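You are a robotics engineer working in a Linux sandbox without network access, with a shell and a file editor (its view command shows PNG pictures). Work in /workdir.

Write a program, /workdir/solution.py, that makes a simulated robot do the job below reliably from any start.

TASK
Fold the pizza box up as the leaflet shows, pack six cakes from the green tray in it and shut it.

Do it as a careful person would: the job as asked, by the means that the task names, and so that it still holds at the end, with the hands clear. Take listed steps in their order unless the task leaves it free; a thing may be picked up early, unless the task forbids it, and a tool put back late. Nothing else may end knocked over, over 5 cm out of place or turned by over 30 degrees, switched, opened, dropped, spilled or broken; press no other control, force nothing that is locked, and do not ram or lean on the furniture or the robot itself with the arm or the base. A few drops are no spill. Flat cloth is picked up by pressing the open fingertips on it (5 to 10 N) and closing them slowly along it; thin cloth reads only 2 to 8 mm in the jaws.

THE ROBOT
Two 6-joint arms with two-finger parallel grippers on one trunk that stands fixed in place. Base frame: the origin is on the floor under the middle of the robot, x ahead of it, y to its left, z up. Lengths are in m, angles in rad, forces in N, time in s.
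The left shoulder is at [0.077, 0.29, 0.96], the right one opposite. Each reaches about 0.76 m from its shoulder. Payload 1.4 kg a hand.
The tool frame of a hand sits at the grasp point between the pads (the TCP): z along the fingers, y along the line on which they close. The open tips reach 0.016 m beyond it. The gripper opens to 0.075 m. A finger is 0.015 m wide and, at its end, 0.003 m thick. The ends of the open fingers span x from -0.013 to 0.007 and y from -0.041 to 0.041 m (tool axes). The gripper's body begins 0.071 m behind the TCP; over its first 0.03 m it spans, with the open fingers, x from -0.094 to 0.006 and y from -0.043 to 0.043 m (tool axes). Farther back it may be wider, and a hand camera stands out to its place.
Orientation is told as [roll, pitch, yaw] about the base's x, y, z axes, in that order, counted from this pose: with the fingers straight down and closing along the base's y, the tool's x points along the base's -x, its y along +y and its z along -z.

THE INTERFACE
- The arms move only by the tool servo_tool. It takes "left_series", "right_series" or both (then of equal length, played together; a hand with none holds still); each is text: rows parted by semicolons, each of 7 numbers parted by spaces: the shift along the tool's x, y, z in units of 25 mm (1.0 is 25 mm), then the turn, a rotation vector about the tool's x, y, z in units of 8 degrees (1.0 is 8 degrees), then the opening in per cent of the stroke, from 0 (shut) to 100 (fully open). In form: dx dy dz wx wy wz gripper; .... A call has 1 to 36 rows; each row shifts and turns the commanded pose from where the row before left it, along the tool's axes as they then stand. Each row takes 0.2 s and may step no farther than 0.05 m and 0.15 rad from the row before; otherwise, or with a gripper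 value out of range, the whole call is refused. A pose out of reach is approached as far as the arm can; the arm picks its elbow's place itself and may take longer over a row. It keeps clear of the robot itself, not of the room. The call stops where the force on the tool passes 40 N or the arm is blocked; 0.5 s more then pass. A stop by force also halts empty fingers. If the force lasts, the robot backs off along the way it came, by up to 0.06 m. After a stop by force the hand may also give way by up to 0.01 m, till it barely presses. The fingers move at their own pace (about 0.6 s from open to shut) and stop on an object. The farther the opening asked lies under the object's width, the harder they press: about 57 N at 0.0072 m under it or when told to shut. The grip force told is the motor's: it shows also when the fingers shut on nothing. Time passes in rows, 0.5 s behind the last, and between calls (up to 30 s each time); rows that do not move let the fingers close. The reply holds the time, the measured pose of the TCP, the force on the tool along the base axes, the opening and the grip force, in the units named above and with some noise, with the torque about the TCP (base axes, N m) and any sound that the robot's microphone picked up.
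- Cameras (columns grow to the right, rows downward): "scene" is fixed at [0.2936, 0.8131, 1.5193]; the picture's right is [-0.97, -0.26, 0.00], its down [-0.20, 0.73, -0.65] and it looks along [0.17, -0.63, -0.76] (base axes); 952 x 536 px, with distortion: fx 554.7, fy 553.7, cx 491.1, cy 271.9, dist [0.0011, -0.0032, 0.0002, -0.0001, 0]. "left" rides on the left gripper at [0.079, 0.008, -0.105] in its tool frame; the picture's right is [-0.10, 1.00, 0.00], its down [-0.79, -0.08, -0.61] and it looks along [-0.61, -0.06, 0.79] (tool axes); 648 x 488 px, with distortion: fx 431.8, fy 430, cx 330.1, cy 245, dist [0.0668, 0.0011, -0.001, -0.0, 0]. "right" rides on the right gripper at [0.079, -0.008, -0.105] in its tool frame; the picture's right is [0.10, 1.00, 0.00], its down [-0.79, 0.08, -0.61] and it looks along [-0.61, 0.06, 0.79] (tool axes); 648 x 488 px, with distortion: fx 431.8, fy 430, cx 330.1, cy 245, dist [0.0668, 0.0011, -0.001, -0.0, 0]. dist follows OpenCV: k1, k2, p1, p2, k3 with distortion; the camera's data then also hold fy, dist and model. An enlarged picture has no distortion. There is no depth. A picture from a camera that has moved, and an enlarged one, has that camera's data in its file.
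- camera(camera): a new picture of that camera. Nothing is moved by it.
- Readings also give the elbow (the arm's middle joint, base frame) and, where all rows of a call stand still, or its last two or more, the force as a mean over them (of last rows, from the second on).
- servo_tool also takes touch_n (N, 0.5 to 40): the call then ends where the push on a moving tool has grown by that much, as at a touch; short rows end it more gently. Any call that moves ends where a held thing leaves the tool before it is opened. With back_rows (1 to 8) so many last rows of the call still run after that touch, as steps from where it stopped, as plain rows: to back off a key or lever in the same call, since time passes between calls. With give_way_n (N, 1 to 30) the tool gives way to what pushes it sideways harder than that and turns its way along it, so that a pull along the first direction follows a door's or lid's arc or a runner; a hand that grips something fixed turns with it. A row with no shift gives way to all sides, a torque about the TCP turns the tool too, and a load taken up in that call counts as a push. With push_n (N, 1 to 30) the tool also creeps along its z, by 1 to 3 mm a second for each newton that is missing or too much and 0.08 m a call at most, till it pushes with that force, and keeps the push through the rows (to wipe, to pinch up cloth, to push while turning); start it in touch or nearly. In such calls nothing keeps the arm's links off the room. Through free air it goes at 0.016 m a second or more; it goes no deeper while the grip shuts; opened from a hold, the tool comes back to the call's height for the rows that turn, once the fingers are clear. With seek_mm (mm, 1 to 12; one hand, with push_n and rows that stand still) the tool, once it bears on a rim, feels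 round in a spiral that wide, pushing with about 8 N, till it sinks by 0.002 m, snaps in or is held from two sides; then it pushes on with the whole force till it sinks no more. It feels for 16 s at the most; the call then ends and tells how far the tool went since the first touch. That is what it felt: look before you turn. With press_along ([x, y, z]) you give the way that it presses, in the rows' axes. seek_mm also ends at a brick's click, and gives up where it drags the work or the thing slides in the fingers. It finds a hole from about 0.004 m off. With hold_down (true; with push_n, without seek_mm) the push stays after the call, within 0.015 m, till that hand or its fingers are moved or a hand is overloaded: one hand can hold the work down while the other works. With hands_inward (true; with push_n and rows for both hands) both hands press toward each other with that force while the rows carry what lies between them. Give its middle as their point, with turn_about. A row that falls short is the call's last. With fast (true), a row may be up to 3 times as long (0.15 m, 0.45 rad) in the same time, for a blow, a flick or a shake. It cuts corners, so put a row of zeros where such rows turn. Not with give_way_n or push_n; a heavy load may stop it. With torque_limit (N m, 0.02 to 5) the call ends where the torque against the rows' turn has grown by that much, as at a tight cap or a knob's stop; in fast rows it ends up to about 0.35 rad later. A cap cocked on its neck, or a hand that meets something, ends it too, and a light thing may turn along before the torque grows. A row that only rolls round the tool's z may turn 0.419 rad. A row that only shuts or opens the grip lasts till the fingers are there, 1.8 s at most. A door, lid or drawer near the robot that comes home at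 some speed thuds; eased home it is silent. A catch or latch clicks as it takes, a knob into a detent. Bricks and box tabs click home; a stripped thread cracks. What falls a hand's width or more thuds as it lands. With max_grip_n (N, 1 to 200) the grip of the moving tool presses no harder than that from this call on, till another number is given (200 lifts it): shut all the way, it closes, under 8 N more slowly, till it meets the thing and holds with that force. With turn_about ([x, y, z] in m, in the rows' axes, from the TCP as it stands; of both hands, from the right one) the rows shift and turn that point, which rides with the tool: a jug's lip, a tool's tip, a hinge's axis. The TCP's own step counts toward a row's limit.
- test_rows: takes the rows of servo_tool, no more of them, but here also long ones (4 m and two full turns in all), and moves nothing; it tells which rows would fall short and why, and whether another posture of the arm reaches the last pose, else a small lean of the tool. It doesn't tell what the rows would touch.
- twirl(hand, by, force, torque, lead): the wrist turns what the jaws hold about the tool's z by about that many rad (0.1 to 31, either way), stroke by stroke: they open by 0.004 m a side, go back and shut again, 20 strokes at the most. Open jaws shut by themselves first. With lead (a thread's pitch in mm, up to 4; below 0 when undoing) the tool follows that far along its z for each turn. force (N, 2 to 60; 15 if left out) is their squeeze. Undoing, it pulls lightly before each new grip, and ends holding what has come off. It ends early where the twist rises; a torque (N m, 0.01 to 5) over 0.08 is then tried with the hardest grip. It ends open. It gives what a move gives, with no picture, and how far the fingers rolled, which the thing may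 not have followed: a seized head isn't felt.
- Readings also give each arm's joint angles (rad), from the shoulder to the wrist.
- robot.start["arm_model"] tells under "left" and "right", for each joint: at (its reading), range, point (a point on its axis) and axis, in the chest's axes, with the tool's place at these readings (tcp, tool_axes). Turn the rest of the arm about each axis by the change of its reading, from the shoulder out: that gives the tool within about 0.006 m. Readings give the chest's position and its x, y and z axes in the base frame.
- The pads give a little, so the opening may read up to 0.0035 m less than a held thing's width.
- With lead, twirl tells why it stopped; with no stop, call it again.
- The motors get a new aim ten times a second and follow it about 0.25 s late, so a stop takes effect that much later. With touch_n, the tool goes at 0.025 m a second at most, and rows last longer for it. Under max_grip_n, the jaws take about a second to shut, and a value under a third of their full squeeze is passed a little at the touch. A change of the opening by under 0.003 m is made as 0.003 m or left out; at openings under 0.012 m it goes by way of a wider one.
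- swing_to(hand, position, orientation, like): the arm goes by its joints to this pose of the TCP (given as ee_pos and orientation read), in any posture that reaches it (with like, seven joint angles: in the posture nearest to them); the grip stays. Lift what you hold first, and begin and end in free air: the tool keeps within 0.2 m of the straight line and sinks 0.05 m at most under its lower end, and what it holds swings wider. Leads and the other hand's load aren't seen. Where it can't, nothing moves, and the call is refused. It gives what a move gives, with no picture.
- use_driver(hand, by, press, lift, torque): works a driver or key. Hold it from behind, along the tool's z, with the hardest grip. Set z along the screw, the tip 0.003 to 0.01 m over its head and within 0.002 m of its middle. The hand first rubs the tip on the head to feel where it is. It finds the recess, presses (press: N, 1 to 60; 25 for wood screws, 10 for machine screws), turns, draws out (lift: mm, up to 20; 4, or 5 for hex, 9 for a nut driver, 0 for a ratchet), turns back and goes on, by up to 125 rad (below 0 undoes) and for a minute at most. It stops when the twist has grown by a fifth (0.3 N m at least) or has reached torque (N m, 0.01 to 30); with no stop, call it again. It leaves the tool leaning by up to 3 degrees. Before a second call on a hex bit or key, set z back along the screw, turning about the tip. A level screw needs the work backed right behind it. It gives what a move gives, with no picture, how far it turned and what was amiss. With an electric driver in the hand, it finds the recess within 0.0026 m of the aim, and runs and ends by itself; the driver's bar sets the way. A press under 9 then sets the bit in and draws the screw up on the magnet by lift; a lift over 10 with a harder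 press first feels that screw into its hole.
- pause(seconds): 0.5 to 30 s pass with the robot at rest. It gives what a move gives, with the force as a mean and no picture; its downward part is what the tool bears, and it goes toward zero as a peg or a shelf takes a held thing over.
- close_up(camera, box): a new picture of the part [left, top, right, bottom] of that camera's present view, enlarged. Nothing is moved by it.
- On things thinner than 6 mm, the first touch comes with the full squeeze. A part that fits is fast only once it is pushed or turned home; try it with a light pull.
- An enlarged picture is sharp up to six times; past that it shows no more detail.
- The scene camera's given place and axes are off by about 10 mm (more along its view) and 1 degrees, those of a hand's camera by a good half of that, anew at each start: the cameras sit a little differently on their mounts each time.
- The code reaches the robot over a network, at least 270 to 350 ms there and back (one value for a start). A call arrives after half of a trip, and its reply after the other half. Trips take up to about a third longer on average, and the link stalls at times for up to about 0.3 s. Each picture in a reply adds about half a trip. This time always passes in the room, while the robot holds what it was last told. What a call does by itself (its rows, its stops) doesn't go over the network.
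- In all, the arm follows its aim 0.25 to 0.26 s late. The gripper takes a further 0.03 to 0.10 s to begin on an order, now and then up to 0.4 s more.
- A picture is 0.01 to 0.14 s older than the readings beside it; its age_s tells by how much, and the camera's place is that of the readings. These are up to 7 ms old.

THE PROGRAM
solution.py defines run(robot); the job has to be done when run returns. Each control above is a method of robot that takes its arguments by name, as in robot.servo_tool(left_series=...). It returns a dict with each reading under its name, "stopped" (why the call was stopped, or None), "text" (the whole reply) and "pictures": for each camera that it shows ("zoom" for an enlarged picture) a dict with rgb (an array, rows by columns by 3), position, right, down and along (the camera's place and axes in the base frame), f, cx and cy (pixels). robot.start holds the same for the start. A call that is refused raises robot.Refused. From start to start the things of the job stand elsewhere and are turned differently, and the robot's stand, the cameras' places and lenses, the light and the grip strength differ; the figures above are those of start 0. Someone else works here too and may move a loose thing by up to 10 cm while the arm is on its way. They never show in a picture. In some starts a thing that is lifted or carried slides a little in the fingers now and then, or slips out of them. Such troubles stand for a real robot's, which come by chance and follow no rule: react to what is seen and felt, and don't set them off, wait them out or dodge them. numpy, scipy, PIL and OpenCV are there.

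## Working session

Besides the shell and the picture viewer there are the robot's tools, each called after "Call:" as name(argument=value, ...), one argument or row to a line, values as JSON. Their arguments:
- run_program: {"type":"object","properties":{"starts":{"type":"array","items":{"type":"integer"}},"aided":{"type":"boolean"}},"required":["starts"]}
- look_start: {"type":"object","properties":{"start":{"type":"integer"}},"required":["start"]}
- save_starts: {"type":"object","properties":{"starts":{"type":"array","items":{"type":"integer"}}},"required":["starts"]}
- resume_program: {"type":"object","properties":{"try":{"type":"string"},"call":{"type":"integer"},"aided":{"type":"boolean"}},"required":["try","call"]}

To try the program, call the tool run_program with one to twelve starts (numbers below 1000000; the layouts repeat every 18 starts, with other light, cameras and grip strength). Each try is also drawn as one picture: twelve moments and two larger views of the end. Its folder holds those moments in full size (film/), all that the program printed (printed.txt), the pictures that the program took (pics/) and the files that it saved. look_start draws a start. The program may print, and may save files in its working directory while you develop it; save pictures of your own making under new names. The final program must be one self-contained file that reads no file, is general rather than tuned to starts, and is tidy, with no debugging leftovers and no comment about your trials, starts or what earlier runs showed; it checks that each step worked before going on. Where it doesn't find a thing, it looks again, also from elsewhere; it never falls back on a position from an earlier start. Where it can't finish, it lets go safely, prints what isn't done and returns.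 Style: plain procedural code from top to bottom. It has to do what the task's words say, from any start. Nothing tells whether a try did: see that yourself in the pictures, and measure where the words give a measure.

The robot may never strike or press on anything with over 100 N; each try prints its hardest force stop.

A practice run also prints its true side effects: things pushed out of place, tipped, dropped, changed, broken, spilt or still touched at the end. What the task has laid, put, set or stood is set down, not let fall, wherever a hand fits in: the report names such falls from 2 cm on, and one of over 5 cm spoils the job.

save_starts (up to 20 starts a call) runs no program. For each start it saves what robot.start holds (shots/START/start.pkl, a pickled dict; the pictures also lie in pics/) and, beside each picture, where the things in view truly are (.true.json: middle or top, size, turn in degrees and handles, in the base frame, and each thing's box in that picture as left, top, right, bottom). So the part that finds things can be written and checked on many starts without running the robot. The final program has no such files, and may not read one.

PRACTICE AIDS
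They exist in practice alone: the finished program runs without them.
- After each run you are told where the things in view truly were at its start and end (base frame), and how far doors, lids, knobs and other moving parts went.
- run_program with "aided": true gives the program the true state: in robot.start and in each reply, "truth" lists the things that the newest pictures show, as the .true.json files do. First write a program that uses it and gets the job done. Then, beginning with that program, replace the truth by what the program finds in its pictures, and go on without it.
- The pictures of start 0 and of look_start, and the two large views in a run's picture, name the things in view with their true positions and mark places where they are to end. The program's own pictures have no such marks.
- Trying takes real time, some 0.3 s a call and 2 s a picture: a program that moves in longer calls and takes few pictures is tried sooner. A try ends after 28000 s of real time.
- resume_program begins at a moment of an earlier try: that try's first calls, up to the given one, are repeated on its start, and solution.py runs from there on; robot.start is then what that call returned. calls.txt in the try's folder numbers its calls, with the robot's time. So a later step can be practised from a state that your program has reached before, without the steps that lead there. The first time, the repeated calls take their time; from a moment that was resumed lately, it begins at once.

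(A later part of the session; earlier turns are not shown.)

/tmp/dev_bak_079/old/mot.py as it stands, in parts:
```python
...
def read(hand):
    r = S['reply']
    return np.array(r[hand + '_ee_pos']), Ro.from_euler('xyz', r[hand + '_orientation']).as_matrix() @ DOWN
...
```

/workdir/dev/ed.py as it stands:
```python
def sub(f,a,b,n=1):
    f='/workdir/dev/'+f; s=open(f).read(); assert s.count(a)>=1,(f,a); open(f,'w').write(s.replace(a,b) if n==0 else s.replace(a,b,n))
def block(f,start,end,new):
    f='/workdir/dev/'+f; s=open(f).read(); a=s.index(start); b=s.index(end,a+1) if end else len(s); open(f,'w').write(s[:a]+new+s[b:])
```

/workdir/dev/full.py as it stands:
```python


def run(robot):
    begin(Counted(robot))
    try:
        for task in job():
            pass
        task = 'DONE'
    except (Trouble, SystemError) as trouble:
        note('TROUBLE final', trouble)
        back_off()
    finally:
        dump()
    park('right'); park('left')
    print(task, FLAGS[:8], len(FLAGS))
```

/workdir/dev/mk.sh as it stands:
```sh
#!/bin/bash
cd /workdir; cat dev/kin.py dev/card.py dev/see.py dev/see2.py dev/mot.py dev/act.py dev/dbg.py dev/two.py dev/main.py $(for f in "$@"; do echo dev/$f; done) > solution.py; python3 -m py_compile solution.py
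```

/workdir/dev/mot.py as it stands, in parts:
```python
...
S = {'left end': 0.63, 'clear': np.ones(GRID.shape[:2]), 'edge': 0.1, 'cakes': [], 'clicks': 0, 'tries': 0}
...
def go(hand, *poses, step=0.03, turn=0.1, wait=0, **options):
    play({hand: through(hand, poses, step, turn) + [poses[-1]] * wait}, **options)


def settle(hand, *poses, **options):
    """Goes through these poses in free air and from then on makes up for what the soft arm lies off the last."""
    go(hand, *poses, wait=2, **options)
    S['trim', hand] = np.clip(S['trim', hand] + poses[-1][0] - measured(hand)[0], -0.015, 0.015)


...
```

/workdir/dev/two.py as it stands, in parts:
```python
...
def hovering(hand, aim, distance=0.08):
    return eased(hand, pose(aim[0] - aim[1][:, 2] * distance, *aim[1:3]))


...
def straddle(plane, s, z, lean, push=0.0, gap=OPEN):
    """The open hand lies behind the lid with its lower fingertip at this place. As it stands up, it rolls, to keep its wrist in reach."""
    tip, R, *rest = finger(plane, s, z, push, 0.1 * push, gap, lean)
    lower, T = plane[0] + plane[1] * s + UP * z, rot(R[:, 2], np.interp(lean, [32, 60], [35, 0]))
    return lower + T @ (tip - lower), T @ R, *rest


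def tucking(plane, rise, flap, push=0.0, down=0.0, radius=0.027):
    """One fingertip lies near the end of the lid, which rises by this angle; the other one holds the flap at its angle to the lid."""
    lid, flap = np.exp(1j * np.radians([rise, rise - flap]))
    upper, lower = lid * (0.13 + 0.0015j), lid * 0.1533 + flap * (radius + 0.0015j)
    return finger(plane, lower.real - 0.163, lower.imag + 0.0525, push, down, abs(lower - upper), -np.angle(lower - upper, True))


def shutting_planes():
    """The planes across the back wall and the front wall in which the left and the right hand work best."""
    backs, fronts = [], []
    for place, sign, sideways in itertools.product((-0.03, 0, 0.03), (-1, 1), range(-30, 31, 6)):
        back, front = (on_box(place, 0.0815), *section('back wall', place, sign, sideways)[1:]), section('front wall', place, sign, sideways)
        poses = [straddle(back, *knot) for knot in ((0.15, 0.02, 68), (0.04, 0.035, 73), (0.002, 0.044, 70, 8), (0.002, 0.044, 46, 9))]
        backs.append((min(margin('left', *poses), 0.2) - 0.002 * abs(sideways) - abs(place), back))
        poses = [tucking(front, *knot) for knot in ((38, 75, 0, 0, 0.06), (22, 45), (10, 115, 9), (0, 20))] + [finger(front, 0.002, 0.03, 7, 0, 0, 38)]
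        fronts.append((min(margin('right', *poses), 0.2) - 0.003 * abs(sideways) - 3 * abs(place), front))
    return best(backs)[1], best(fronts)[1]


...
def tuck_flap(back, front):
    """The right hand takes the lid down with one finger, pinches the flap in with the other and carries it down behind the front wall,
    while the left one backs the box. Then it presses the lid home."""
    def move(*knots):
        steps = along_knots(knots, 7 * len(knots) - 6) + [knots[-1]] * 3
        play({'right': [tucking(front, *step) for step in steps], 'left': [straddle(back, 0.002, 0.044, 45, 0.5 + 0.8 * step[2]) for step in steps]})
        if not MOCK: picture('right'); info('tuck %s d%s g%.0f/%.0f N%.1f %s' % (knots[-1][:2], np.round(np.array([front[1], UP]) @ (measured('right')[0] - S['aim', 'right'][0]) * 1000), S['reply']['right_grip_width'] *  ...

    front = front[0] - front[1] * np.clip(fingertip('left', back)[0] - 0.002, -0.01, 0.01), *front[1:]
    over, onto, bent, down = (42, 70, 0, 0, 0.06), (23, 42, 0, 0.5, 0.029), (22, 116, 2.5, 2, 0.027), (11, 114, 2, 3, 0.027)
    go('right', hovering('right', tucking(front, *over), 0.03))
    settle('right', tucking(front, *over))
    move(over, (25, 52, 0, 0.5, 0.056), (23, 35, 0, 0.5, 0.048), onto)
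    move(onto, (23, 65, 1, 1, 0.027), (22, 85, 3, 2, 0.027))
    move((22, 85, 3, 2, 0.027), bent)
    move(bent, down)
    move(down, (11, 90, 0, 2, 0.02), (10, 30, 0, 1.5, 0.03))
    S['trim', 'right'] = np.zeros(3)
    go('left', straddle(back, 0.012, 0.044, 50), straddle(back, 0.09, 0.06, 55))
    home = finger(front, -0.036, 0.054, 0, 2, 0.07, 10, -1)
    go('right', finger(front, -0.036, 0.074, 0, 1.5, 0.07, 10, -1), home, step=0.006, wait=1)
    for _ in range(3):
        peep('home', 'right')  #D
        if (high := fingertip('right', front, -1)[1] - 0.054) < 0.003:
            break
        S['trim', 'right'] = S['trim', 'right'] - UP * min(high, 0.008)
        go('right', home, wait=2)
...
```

```bash
cd /workdir; python3 - <<'E'
exec(open('/workdir/dev/ed.py').read())
block('two.py',"    over, onto, bent, down = ","    S['trim', 'right'] = np.zeros(3)\n    go('left', straddle(back, 0.012",'''    flat = 42 if S['tries'] == 0 else 24
    over, onto, bent, down = (42, 70, 0, 0, 0.06), (25, flat, 0, 0.3, 0.029), (24, 118, 2.5, 1, 0.027), (11, 114, 2, 2, 0.027)
    go('right', hovering('right', tucking(front, *over), 0.03))
    settle('right', tucking(front, *over))
    move(over, (27, 52, 0, 0.3, 0.056), (25, flat - 5, 0, 0.3, 0.048), onto)
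    move(onto, (25, 65, 1, 0.5, 0.027), (25, 85, 3, 1, 0.027))
    move((25, 85, 3, 1, 0.027), bent)
    move(bent, down)
    move(down, (12, 92, 0, 1, 0.019), (12, 30, 0, 1, 0.03))
''')
sub('two.py',"((38, 75, 0, 0, 0.06), (22, 45), (10, 115, 9), (0, 20))","((42, 70, 0, 0, 0.06), (25, 35), (11, 115, 2), (0, 20))")
E
sh dev/mk.sh full.py; grep -l 'left the tool' runs/07*/dbg.txt | wc -l; grep -h -B1 -A1 'left the tool' runs/07[6-9]*/dbg.txt | cut -c1-200 | head -20; grep -h '^set\|^cake t' runs/079*/dbg.txt | cut -c1-110 | head -8; grep -h '  cakes 6\|  cakes [0-9]' runs/079*/dbg.txt | grep -o 'in \[.*' | awk 'length>58' | tail -8; time OMP_NUM_THREADS=1 python3 dev/mock.py '15,17'
```

```text
20
roll 42 [-34  19] F[-2  3] t=850 NFE=89 IW=91 FW=88 WT=54 NS=86 FS=86 FFE=89
  >> stopped in row 4 (right hand): the held thing left the tool; the commanded pose is now the measured one
roll 26 [-23  15] F[-1  0] t=853 box 415,221,18/0 IW=106
  >> stopped in row 4 (right hand): the held thing left the tool; the commanded pose is now the measured one
roll 15 [-13  12] F[-1 -1] t=857 FW=90 IW=119 NS=88 FS=88
--
roll 42 [-25   2] F[2 3] t=834 box 390,223,8/0 
  >> stopped in row 4 (right hand): the held thing left the tool; the commanded pose is now the measured one
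roll 26 [-12   3] F[0 3] t=837 IW=71 FW=90 WT=89
  >> stopped in row 4 (right hand): the held thing left the tool; the commanded pose is now the measured one
roll 15 [0 3] F[2 1] t=841 box 390,224,9/0 IW=104 WT=70
--
roll 55 [-42  40] F[-4  6] t=906 NFE=93 IW=79 WT=39 FS=83 FFE=93
  >> stopped in row 4 (right hand): the held thing left the tool; the commanded pose is now the measured one
roll 43 [-35  26] F[0 5] t=911 box 398,294,20/0 NFE=89 IW=96 FW=88 WT=42 NS=85 FS=85 FFE=89
  >> stopped in row 4 (right hand): the held thing left the tool; the commanded pose is now the measured one
roll 26 [-25  16] F[2 3] t=915 box 399,295,20/0 IW=110 WT=48 NS=87 FS=87
--
grip t=654 box 410,294,0/2 FFE=-27 FS=83 | [ 122 -107   43] d[0 0 0] r[0 0 0] F[-3  1  8] g2
  >> stopped in row 19 (left hand): the held thing left the tool; the commanded pose is now the measured one
set t=853  | [ 81 -75  48] d[ 0  4 -8] r[2 0 0] F[ 1  1 21] g0 | [-18 -84  18] d[-3 -5 -4] r[0 1 0] F[-1 -2  1
cake t=1654 box 428,114,6/0  | [   5 -245   11] d[-2  1 -1] r[1 0 0] F[0 1 2] g39
set t=1665 FBE=83 | [58 36 13] d[0 1 1] r[0 0 0] F[ 0 -2  2] g38
cake t=1708 LF=65 | [ 163 -263    8] d[-2  0 -4] r[0 0 0] F[-2 -1  2] g41
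set t=1716  | [ 0 35  9] d[-1  0 -2] r[0 0 0] F[ 1 -1  2] g38
cake t=1731  | [  85 -256    8] d[-3 -1 -4] r[0 0 0] F[-3  0  2] g40
set t=1739  | [-58  36  10] d[-2  2 -1] r[0 0 1] F[-2 -1  2] g39
cake t=1754 box 423,115,5/0  | [ 158 -344    9] d[ 1  0 -3] r[0 0 0] F[-4  0  3] g39
in [(-55, -29), (2, -18), (55, -22), (-58, 39), (2, 38), (65, 40)]
in [(-57, -24), (2, -21), (56, -23), (-53, 36), (4, 37), (62, 37)]
15 t=1651 calls 485 pics 83: front wall: SHIFT 0.23 [405. 317.   2.] [405. 287.   7.]  ; rolling over the front: SHIFT 0.18 [390. 241.  -6.] [390. 241.  -1.]  ; near back ear: SHIFT 0.27 [390. 207.  -6.] [380. 207.  -6.]  
17 t=1687 calls 503 pics 85: near side: SHIFT -0.03 [360. 220.  11.] [340. 220.   1.]  ; near side: ROOM l -6 travel; near side: TIGHT route r -14  ; near side: ROOM r 1 travel; far side: SHIFT -0.28 [340. 220.   1.] [370. 160.  11.]  ; far side: ROOM l -4 travel; far side: ROOM r -3 feel_table; far side: ROOM r -1 feel_edge; far side: ROOM r 2 break_side; far side: ROOM r 2 let_go; near side: ROOM r -2 feel_table; near side: ROOM r 0 feel_edge; far side: SHIFT -0.04 [370. 160.  11.] [350. 160.   6.]  ; far front ear: NEAR 16 bend_tab; far front ear: NEAR 18 lift; far front ear: CLOSE 19 let_go; far front ear: NEAR 20 let_go; rolling over the front: ROOM r -1 seat_tabs; near back ear: SHIFT 0.16 [375. 230.  -4.] [365. 200.  -4.]  ; near back ear: ROOM l 8 bend_tab; far back ear: SHIFT -0.10 [365. 200.  -4.] [325. 200.  -4.]  ; far back ear: ROOM l 3 travel; far back ear: ROOM l 5 bend_tab; far back ear: ROOM l 7 lift; near wing: ROOM r -10 take_box
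real	5m0.918s
user	8m27.794s
sys	0m0.966s
```

```bash
cd /workdir && cp -r dev /tmp/dev_bak_082 && sh dev/mk.sh full.py && wc solution.py dev/*.py && cat dev/dbg.py dev/full.py dev/main.py
```

```text
  1996  14327 104737 solution.py
   213   1201   9202 dev/act.py
    97    642   4694 dev/card.py
   113   1124   8225 dev/dbg.py
     5     14    179 dev/e16.py
     6     17    219 dev/e17.py
    14    106    812 dev/e18.py
     7     19    261 dev/e19.py
     6     20    182 dev/e20.py
    27    214   1624 dev/e21.py
     5     13    163 dev/e22.py
    11     89    689 dev/e23.py
     8     46    334 dev/e24.py
     6     23    230 dev/e25.py
     6     20    204 dev/e26.py
     7     20    206 dev/e27.py
     7     24    229 dev/e28.py
    15     82    563 dev/e29.py
     8     56    433 dev/e30.py
    23    146   1173 dev/e31.py
    10     26    269 dev/e32.py
     8     26    254 dev/e33.py
     6     24    226 dev/e34.py
    16     74    734 dev/e35.py
    23    176   1257 dev/e36.py
     4     22    318 dev/ed.py
    37    186   2440 dev/ev.py
    13     60    736 dev/evs.py
    18     66   1169 dev/flapgeo.py
    15     28    322 dev/full.py
    17     90   1036 dev/geo.py
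    65    393   2638 dev/kin.py
    13     31    608 dev/lay.py
     6     18    370 dev/lg.py
   112    557   4292 dev/main.py
    22    108   1338 dev/mkset.py
    50    259   3750 dev/mock.py
   168   1213   8322 dev/mot.py
    33    311   2189 dev/old_pinch.py
    25    292   1939 dev/old_wall.py
    31    137   2040 dev/ov.py
    12     42    550 dev/plan.py
    21     81    899 dev/res.py
     6     30    356 dev/rl.py
    33    198   2546 dev/scan.py
   302   2256  16807 dev/see.py
    70    482   3421 dev/see2.py
    14     79    982 dev/sheet.py
     7     20    154 dev/t_shut.py
   841   6431  46814 dev/two.py
   538   4459  31700 dev/two_v1.py
    19     46    924 dev/util.py
  5135  36424 275759 total


import sys, pickle, copy, time, traceback
LOG, PICS, FLAGS, MOCK, AID = [], [], [], False, False
T0 = time.time()
np.set_printoptions(suppress=True, linewidth=250)
def note(*a):
    s = ' '.join(str(x) for x in a)
    if MOCK: return print(s)
    open('dbg.txt', 'a').write(s + '\n')
    if s.startswith(('TROUBLE', 'OVERRIDE', 'AGAIN')): FLAGS.append(s[:60])
def dump():
    if not MOCK: pickle.dump(dict(LOG=LOG, PICS=PICS, clear=S['clear'].astype(np.float16)), open('log.pkl', 'wb'))
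def state():
    return copy.deepcopy(({k: v for k, v in S.items() if k not in ('robot', 'reply', 'clear')}, X))
def stage(what, tried):
    note('=== %s try %d t=%.0f call %d real %.0f cpu %.0f' % (what, tried, S['reply']['time'], S.get('calls', 0), time.time() - T0, time.process_time()))
    if tried: note('AGAIN', what)
    LOG.append(({k: v for k, v in S['reply'].items() if k != 'pictures'} | {'stage': what, 'call': S.get('calls', 0)}, *state())); dump()
    if S['reply']['time'] > S.get('limit', 3300): raise SystemError('too long')
def log():
    r = S['reply']
    extra = [l for l in r['text'].split('\n') if not l.startswith(('time', 'left_', 'right_', 'chest', 'left joints', 'right joints', 'stops so far', 'hardest press')) or 'stopped' in l]
    if ''.join(extra): note('  >>', ' '.join(extra)[:260])
    LOG.append(({k: v for k, v in r.items() if k not in ('pictures', 'truth')} | {'call': -S.get('calls', 0), 'aims': [S['aim', h] for h in HANDS], 'sent': [S['sent', h] for h in HANDS], 'X': dict(X)}, None, None))
def logpic(name, r):
    if 'truth' in r: S['reply'] = dict(S['reply'], truth=r['truth']); S.setdefault('T', {}).update(truth())
    f = sys._getframe(); by = {}
    while f: by[f.f_code.co_name] = {k: f.f_locals[k] for k in ('hinges', 'guesses') if k in f.f_locals}; f = f.f_back
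    PICS.append((name, {k: v for k, v in r.items() if k != 'pictures'} | {'call': S.get('calls', 0), 'by': by}, *state()))
class Counted:
    def __init__(s, robot): s.robot, s.start = robot, robot.start
    def __getattr__(s, name):
        def call(**k):
            S['calls'] = S.get('calls', 0) + 1
            return getattr(s.robot, name)(**k)
        return call
def truth():
    return {t['name'].replace('pizza box ', '').replace('left', 'near').replace('right', 'far').replace('lid wing', 'wing'): t for t in S['reply'].get('truth', []) if t['name'] != 'cake'}
def true_box():
    b = S['T']['pizza box']; return np.array([*b['centre'][:2], (np.radians(b['yaw']) + 1.57) % np.pi - 1.57])
def ab(n): return ''.join(w[0] for w in n.split()).upper()
def show(tag='', hands=()):
    if MOCK: return
    T = truth(); r = S['reply']; s = '%s t=%.0f' % (tag, r['time'])
    if 'pizza box' in T:
        b = T['pizza box']; b = '%.0f,%.0f,%.0f/%s' % (*np.multiply(b['centre'][:2], 1000), b['yaw'], b['tilt'])
        if b != S.get('shownbox'): s += ' box ' + b
        S['shownbox'] = b
    s += ' ' + ' '.join('%s=%.0f' % (ab(n), t['now']) for n, t in T.items() if 'now' in t and abs(t['now'] - S.get('shown' + n, 0)) > 1.4 and not S.update({'shown' + n: t['now']}))
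    for h in hands:
        p, R = measured(h); o, B = box_frame(); a = S['aim', h]
        s += ' | %s d%s r%s F%s g%.0f' % (np.round(B.T @ (p - o) * 1000).astype(int), np.round(B.T @ (p - a[0]) * 1000).astype(int), np.round(B.T @ Rotation.from_matrix(R @ a[1].T).as_rotvec(degrees=True)).astype(int), np.round(B.T @ r[h + '_wrist_force']).astype(int), r[h + '_grip_width'] * 1000)
    note(s)
def peep(tag, hand):
    if not MOCK: picture(hand); show(tag, HANDS)
def info(tag, hand, plane, which=1):
    if MOCK: return
    F = S['reply'][hand + '_wrist_force']
    show('%s %s F%s' % (tag, np.round(fingertip(hand, plane, which) * 1000).astype(int), np.round(np.array([plane[1], UP]) @ F).astype(int)))
def bearings_info():
    if 'T' in S: S['gauge'] = (X['box'] - true_box()) * [1, 1, 0]
    note('bearings box', np.round(X['box'] * [1000, 1000, 57.3]), 'edge %.3f' % S['edge'], 'gauge', np.round(S.get('gauge', np.zeros(3)) * 1000))
def box_error(): return np.round((X['box'] - S['gauge'] - true_box()) * [1000, 1000, 57.3], 1)
def compare(hinges, found):
    if 'gauge' not in S:
        note('  seen', np.round(X['box'] * [1000, 1000, 57.3]), ' '.join('%s %.0f' % (ab(n), angle_of(n)) for n in hinges)); return found
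    e = box_error(); T = S['T']
    note('  seen', np.round(X['box'] * [1000, 1000, 57.3]), 'err', e, ' '.join('%s %.0f/%.0f' % (ab(n), angle_of(n), T[n]['now']) for n in NAMES[1:] if n in T and (n in hinges or abs(angle_of(n) - T[n]['now']) > 5)))
    if AID:
        if not found or (abs(e) > [12, 12, 4]).any(): note('OVERRIDE box', found); X['box'] = true_box() + S['gauge']
        for n in hinges:
            if n in T and abs(angle_of(n) - T[n]['now']) > 8: note('OVERRIDE', n); believe(n, T[n]['now'])
    return found or AID
def look_info(views):
    e = box_error() if 'gauge' in S else np.zeros(3)
    note('  look %.2f' % support(*views), [len(visible_rim(v)[0]) for v in views], 'err', e, *(np.round((measured(v['name'])[0] - supposing_arm(v['name'])) * 1000, 1) for v in views))
    if AID and 'gauge' in S and support(*views) < 0.42 and (abs(e) < [10, 10, 3]).all(): note('OVERRIDE look'); return True
def supposing_arm(h):
    now = X[h]; X[h] = S['calibrated', h]; p = measured(h)[0]; X[h] = now; return p
def cakes_info(view, found):
    T = [np.array(t['centre']) + S['gauge'] for t in S['reply'].get('truth', []) if t['name'] == 'cake' and 'gauge' in S]
    note('  cakes', len(found), 'of', len(T), [tuple(int(x) for x in np.round((c - min(T, key=lambda t: np.linalg.norm(t - c)))[:2] * 1000)) for c in found if T],
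         'in', [tuple(int(x) for x in np.round(box_frame()[1].T @ (c - on_box(0, 0)) * 1000))[:2] for c in found if np.linalg.norm(c - on_box(0, 0)) < 0.12])
def resume(robot, run, call):
    D = pickle.load(open('/workdir/runs/%s/log.pkl' % run, 'rb'))
    r, St, Xs = [l for l in D['LOG'] if l[0].get('call') == call][0]
    S.update(St); X.update(Xs); S['clear'] = D['clear'].astype(np.float32); S['robot'], S['reply'] = Counted(robot), robot.start
    note('resumed', r['stage'], r['time'], robot.start['time'])
WORST = {}
def check(paths):
    if not MOCK: return
    n = max(len(p) for p in paths.values()); P = {h: paths.get(h, [S['aim', h]] * n)[:36] for h in HANDS}
    where = '<'.join([f.name for f in traceback.extract_stack()[::-1] if f.name not in ('check', 'play', 'go', '<lambda>', '<module>', 'achieve', 'run', 'job', 'fold', '<listcomp>')][:2])
    def flag(kind, value, limit):
        if value < limit: note('  !%s %.0f' % (kind, value * 1000), where)
    flag('CLOSE', min(apart(claimed('left', a), claimed('right', b)) for a, b in zip(P['left'], P['right'])), 0.028)
    flag('NEAR', min(apart(spheres('left', a), spheres('right', b)) for a, b in zip(P['left'], P['right'])), 0.02)
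    for h in paths:
        B = [spheres(h, a) for a in P[h]]
        flag('REACH ' + h, min(readings(h, a)[1] for a in P[h]), 0.01)
        flag('LOW ' + h, min((C[14:, 2] - C[14:, 3]).min() for C in B) - TABLE, 0.02)
        flag('ROOM ' + h, min(leeway(h, a) for a in P[h]), 0.008)
        if ('travel' in where or 'park' in where) and not P[h][-1][3].any(): flag('CARD ' + h, min(off_card(C) for C in B), 0.005)
        if len(S['cakes']) and 'cake' not in where: flag('CAKE ' + h, min(apart(C, np.array([(*c[:2], c[2] + 0.012, 0.026) for c in S['cakes']])) for C in B), 0.005)
def plan_info(hand, how, aim, poses, merit):
    h = other(hand); busy = np.vstack([claimed(hand, p) for p in poses])
    hw = [x if isinstance(x, str) else round(float(x), 3) for x in how if not isinstance(x, (dict, tuple, np.ndarray))]
    note('plan %.2f' % merit, hand, hw, 'room%.0f/%.0f' % (min(leeway(hand, p) for p in poses) * 1000, leeway(h, aim) * 1000), 'm%.2f' % margin(hand, *poses), '| hold', np.round(box_frame()[1].T @ (aim[0] - on_box(0, 0)) * 1000).astype(int)[:2], 'lean%.0f' % np.degrees(np.arccos(-aim[1][2, 2])), 'm%.2f' % margin(h, aim), 'apart%.0f' % (apart(claimed(h, aim), busy) * 1000), 'card%.0f' % (off_card(spheres(h, aim)[2:]) * 1000), 'F%.0f' % aim[3][2])
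def mock_bearings():
    S['edge'] = S['mock edge']
def mock_cakes(view):
    S['cakes'] = list(S['mock cakes'])


def run(robot):
    begin(Counted(robot))
    try:
        for task in job():
            pass
        task = 'DONE'
    except (Trouble, SystemError) as trouble:
        note('TROUBLE final', trouble)
        back_off()
    finally:
        dump()
    park('right'); park('left')
    print(task, FLAGS[:8], len(FLAGS))


def back_off():
    """After a mishap, the hands open a little, draw back and rise."""
    for hand in HANDS:
        resync(hand, min(S['reply'][hand + '_grip_width'] + 0.014, OPEN))
    for move in (lambda hand: S['aim', hand], lambda hand: hovering(hand, S['aim', hand], 0.05), lifted):
        try:
            play({hand: through(hand, [move(hand)], 0.02) + [move(hand)] * 3 for hand in HANDS}, max_grip_n=200)
        except Trouble:
            pass


def attempt(step, *arguments):
    try:
        step(*arguments)
    except Trouble as trouble:
        note('TROUBLE', trouble)  #D
        back_off()
        return False
    return True


def bring(*wishes):
    """Moves the box till it stands about as well as it can."""
    for allowance in 0.025, 0.04, 0.06:
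        place, cost, present = best_place(*wishes)
        if present < cost + allowance:
            return
        stage('bring %s %.3f -> %.3f' % (np.round(place * [1000, 1000, 57.3]), present, cost), 0)  #D
        if not attempt(shift, place):
            inspect()


def achieve(what, done, step, verify):
    """Does a step and looks at the result, till it is done."""
    for tries in range(4):
        S['tries'] = tries
        if done():
            return
        stage(what, S['tries'])  #D
        attempt(step)
        if not attempt(verify):
            verify()
    if not done():
        raise Trouble(what)


def fold(name, least, step, *hinges):
    """Folds a panel to at least this angle, or a little less after several tries. The hinges are those to be measured after each."""
    achieve('folding the ' + name, lambda: angle_of(name) >= least * (1 - 0.035 * S['tries']), step, lambda: inspect(*hinges or [name]))


def raise_and_roll():
    if angle_of('front wall') < 22:
        raise_front()
        inspect('front wall')
    roll_front()


def check_front_wall():
    rolls = [(90, 90)] + [(0, 0), (25, 0), (45, 5), (45, 35), (50, 65)] * (S['clicks'] < 2)
    inspect('front wall', 'near back ear', 'far back ear', guesses=[{'wall top': top, 'inner wall': inner} for top, inner in rolls])


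def count_cakes():
    if len(S['cakes']) != 6:
        inspect()
        S['cakes'] = []
        note_cakes(overview('right', on_box(0, 0), 0, 0.36))
        find_cakes()


def job():
    flat, walled, formed, lid = (0.39, 0.22, 17), (0.39, 0.155, -6), (0.42, 0.115, 6), ('back wall', 'lid')
    yield 'find the box and the cakes'
    get_bearings()
    find_cakes()
    S['tray'] = np.array(S['cakes'])
    yield 'fold up the sides'
    bring(flat, (-0.119, -0.06))
    for where in ('near', 'far'):
        fold(where + ' side', 5, lambda: break_side(where))
    for where in ('near', 'far'):
        fold(where + ' side', 86, lambda: fold_side(where), where + ' side', where + ' front ear', where + ' back ear')
    yield 'fold in the front ears'
    aside = max(S['tray'][:, 1].max() + 0.06, 0)
    bring((0.405, 0.23 + aside, 170 * aside - 13))
    for where in ('near', 'far'):
        fold(where + ' front ear', 74, lambda: fold_ear(where, 'front'), where + ' side', where + ' front ear')
    yield 'raise the front wall and roll it over'
    fold('front wall', 5, break_front)
    fold('front wall', 30, raise_front)
    bring(walled)
    achieve('rolling over the front wall', lambda: angle_of('front wall') > 72 and S['clicks'] >= 2, raise_and_roll, check_front_wall)
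    yield 'fold in the back ears'
    bring(walled)
    for where in ('near', 'far'):
        fold(where + ' back ear', 68, lambda: fold_ear(where, 'back'))
    yield 'raise the back wall and the lid'
    achieve('raising the lid', lambda: angle_of('back wall') > 15 and angle_of('lid') > 30, raise_lid, lambda: inspect(*lid))
    yield 'fold in the wings and the lid flap'
    for where in ('near', 'far'):
        fold(where + ' wing', 60, lambda: fold_wing(where), *lid, where + ' wing')
    fold('lid flap', 45, fold_lid_flap, *lid, 'lid flap')
    yield 'pack the cakes'
    bring(formed)
    for left in range(5, -1, -1):
        achieve('packing the cakes', lambda: len(free_slots()) <= left, pack_cake, count_cakes)
    yield 'shut the lid'
    inspect(*lid)
    achieve('shutting the lid', lambda: angle_of('back wall') > 75 and angle_of('back wall') + angle_of('lid') > 170, shut_lid, lambda: inspect(*lid))
```

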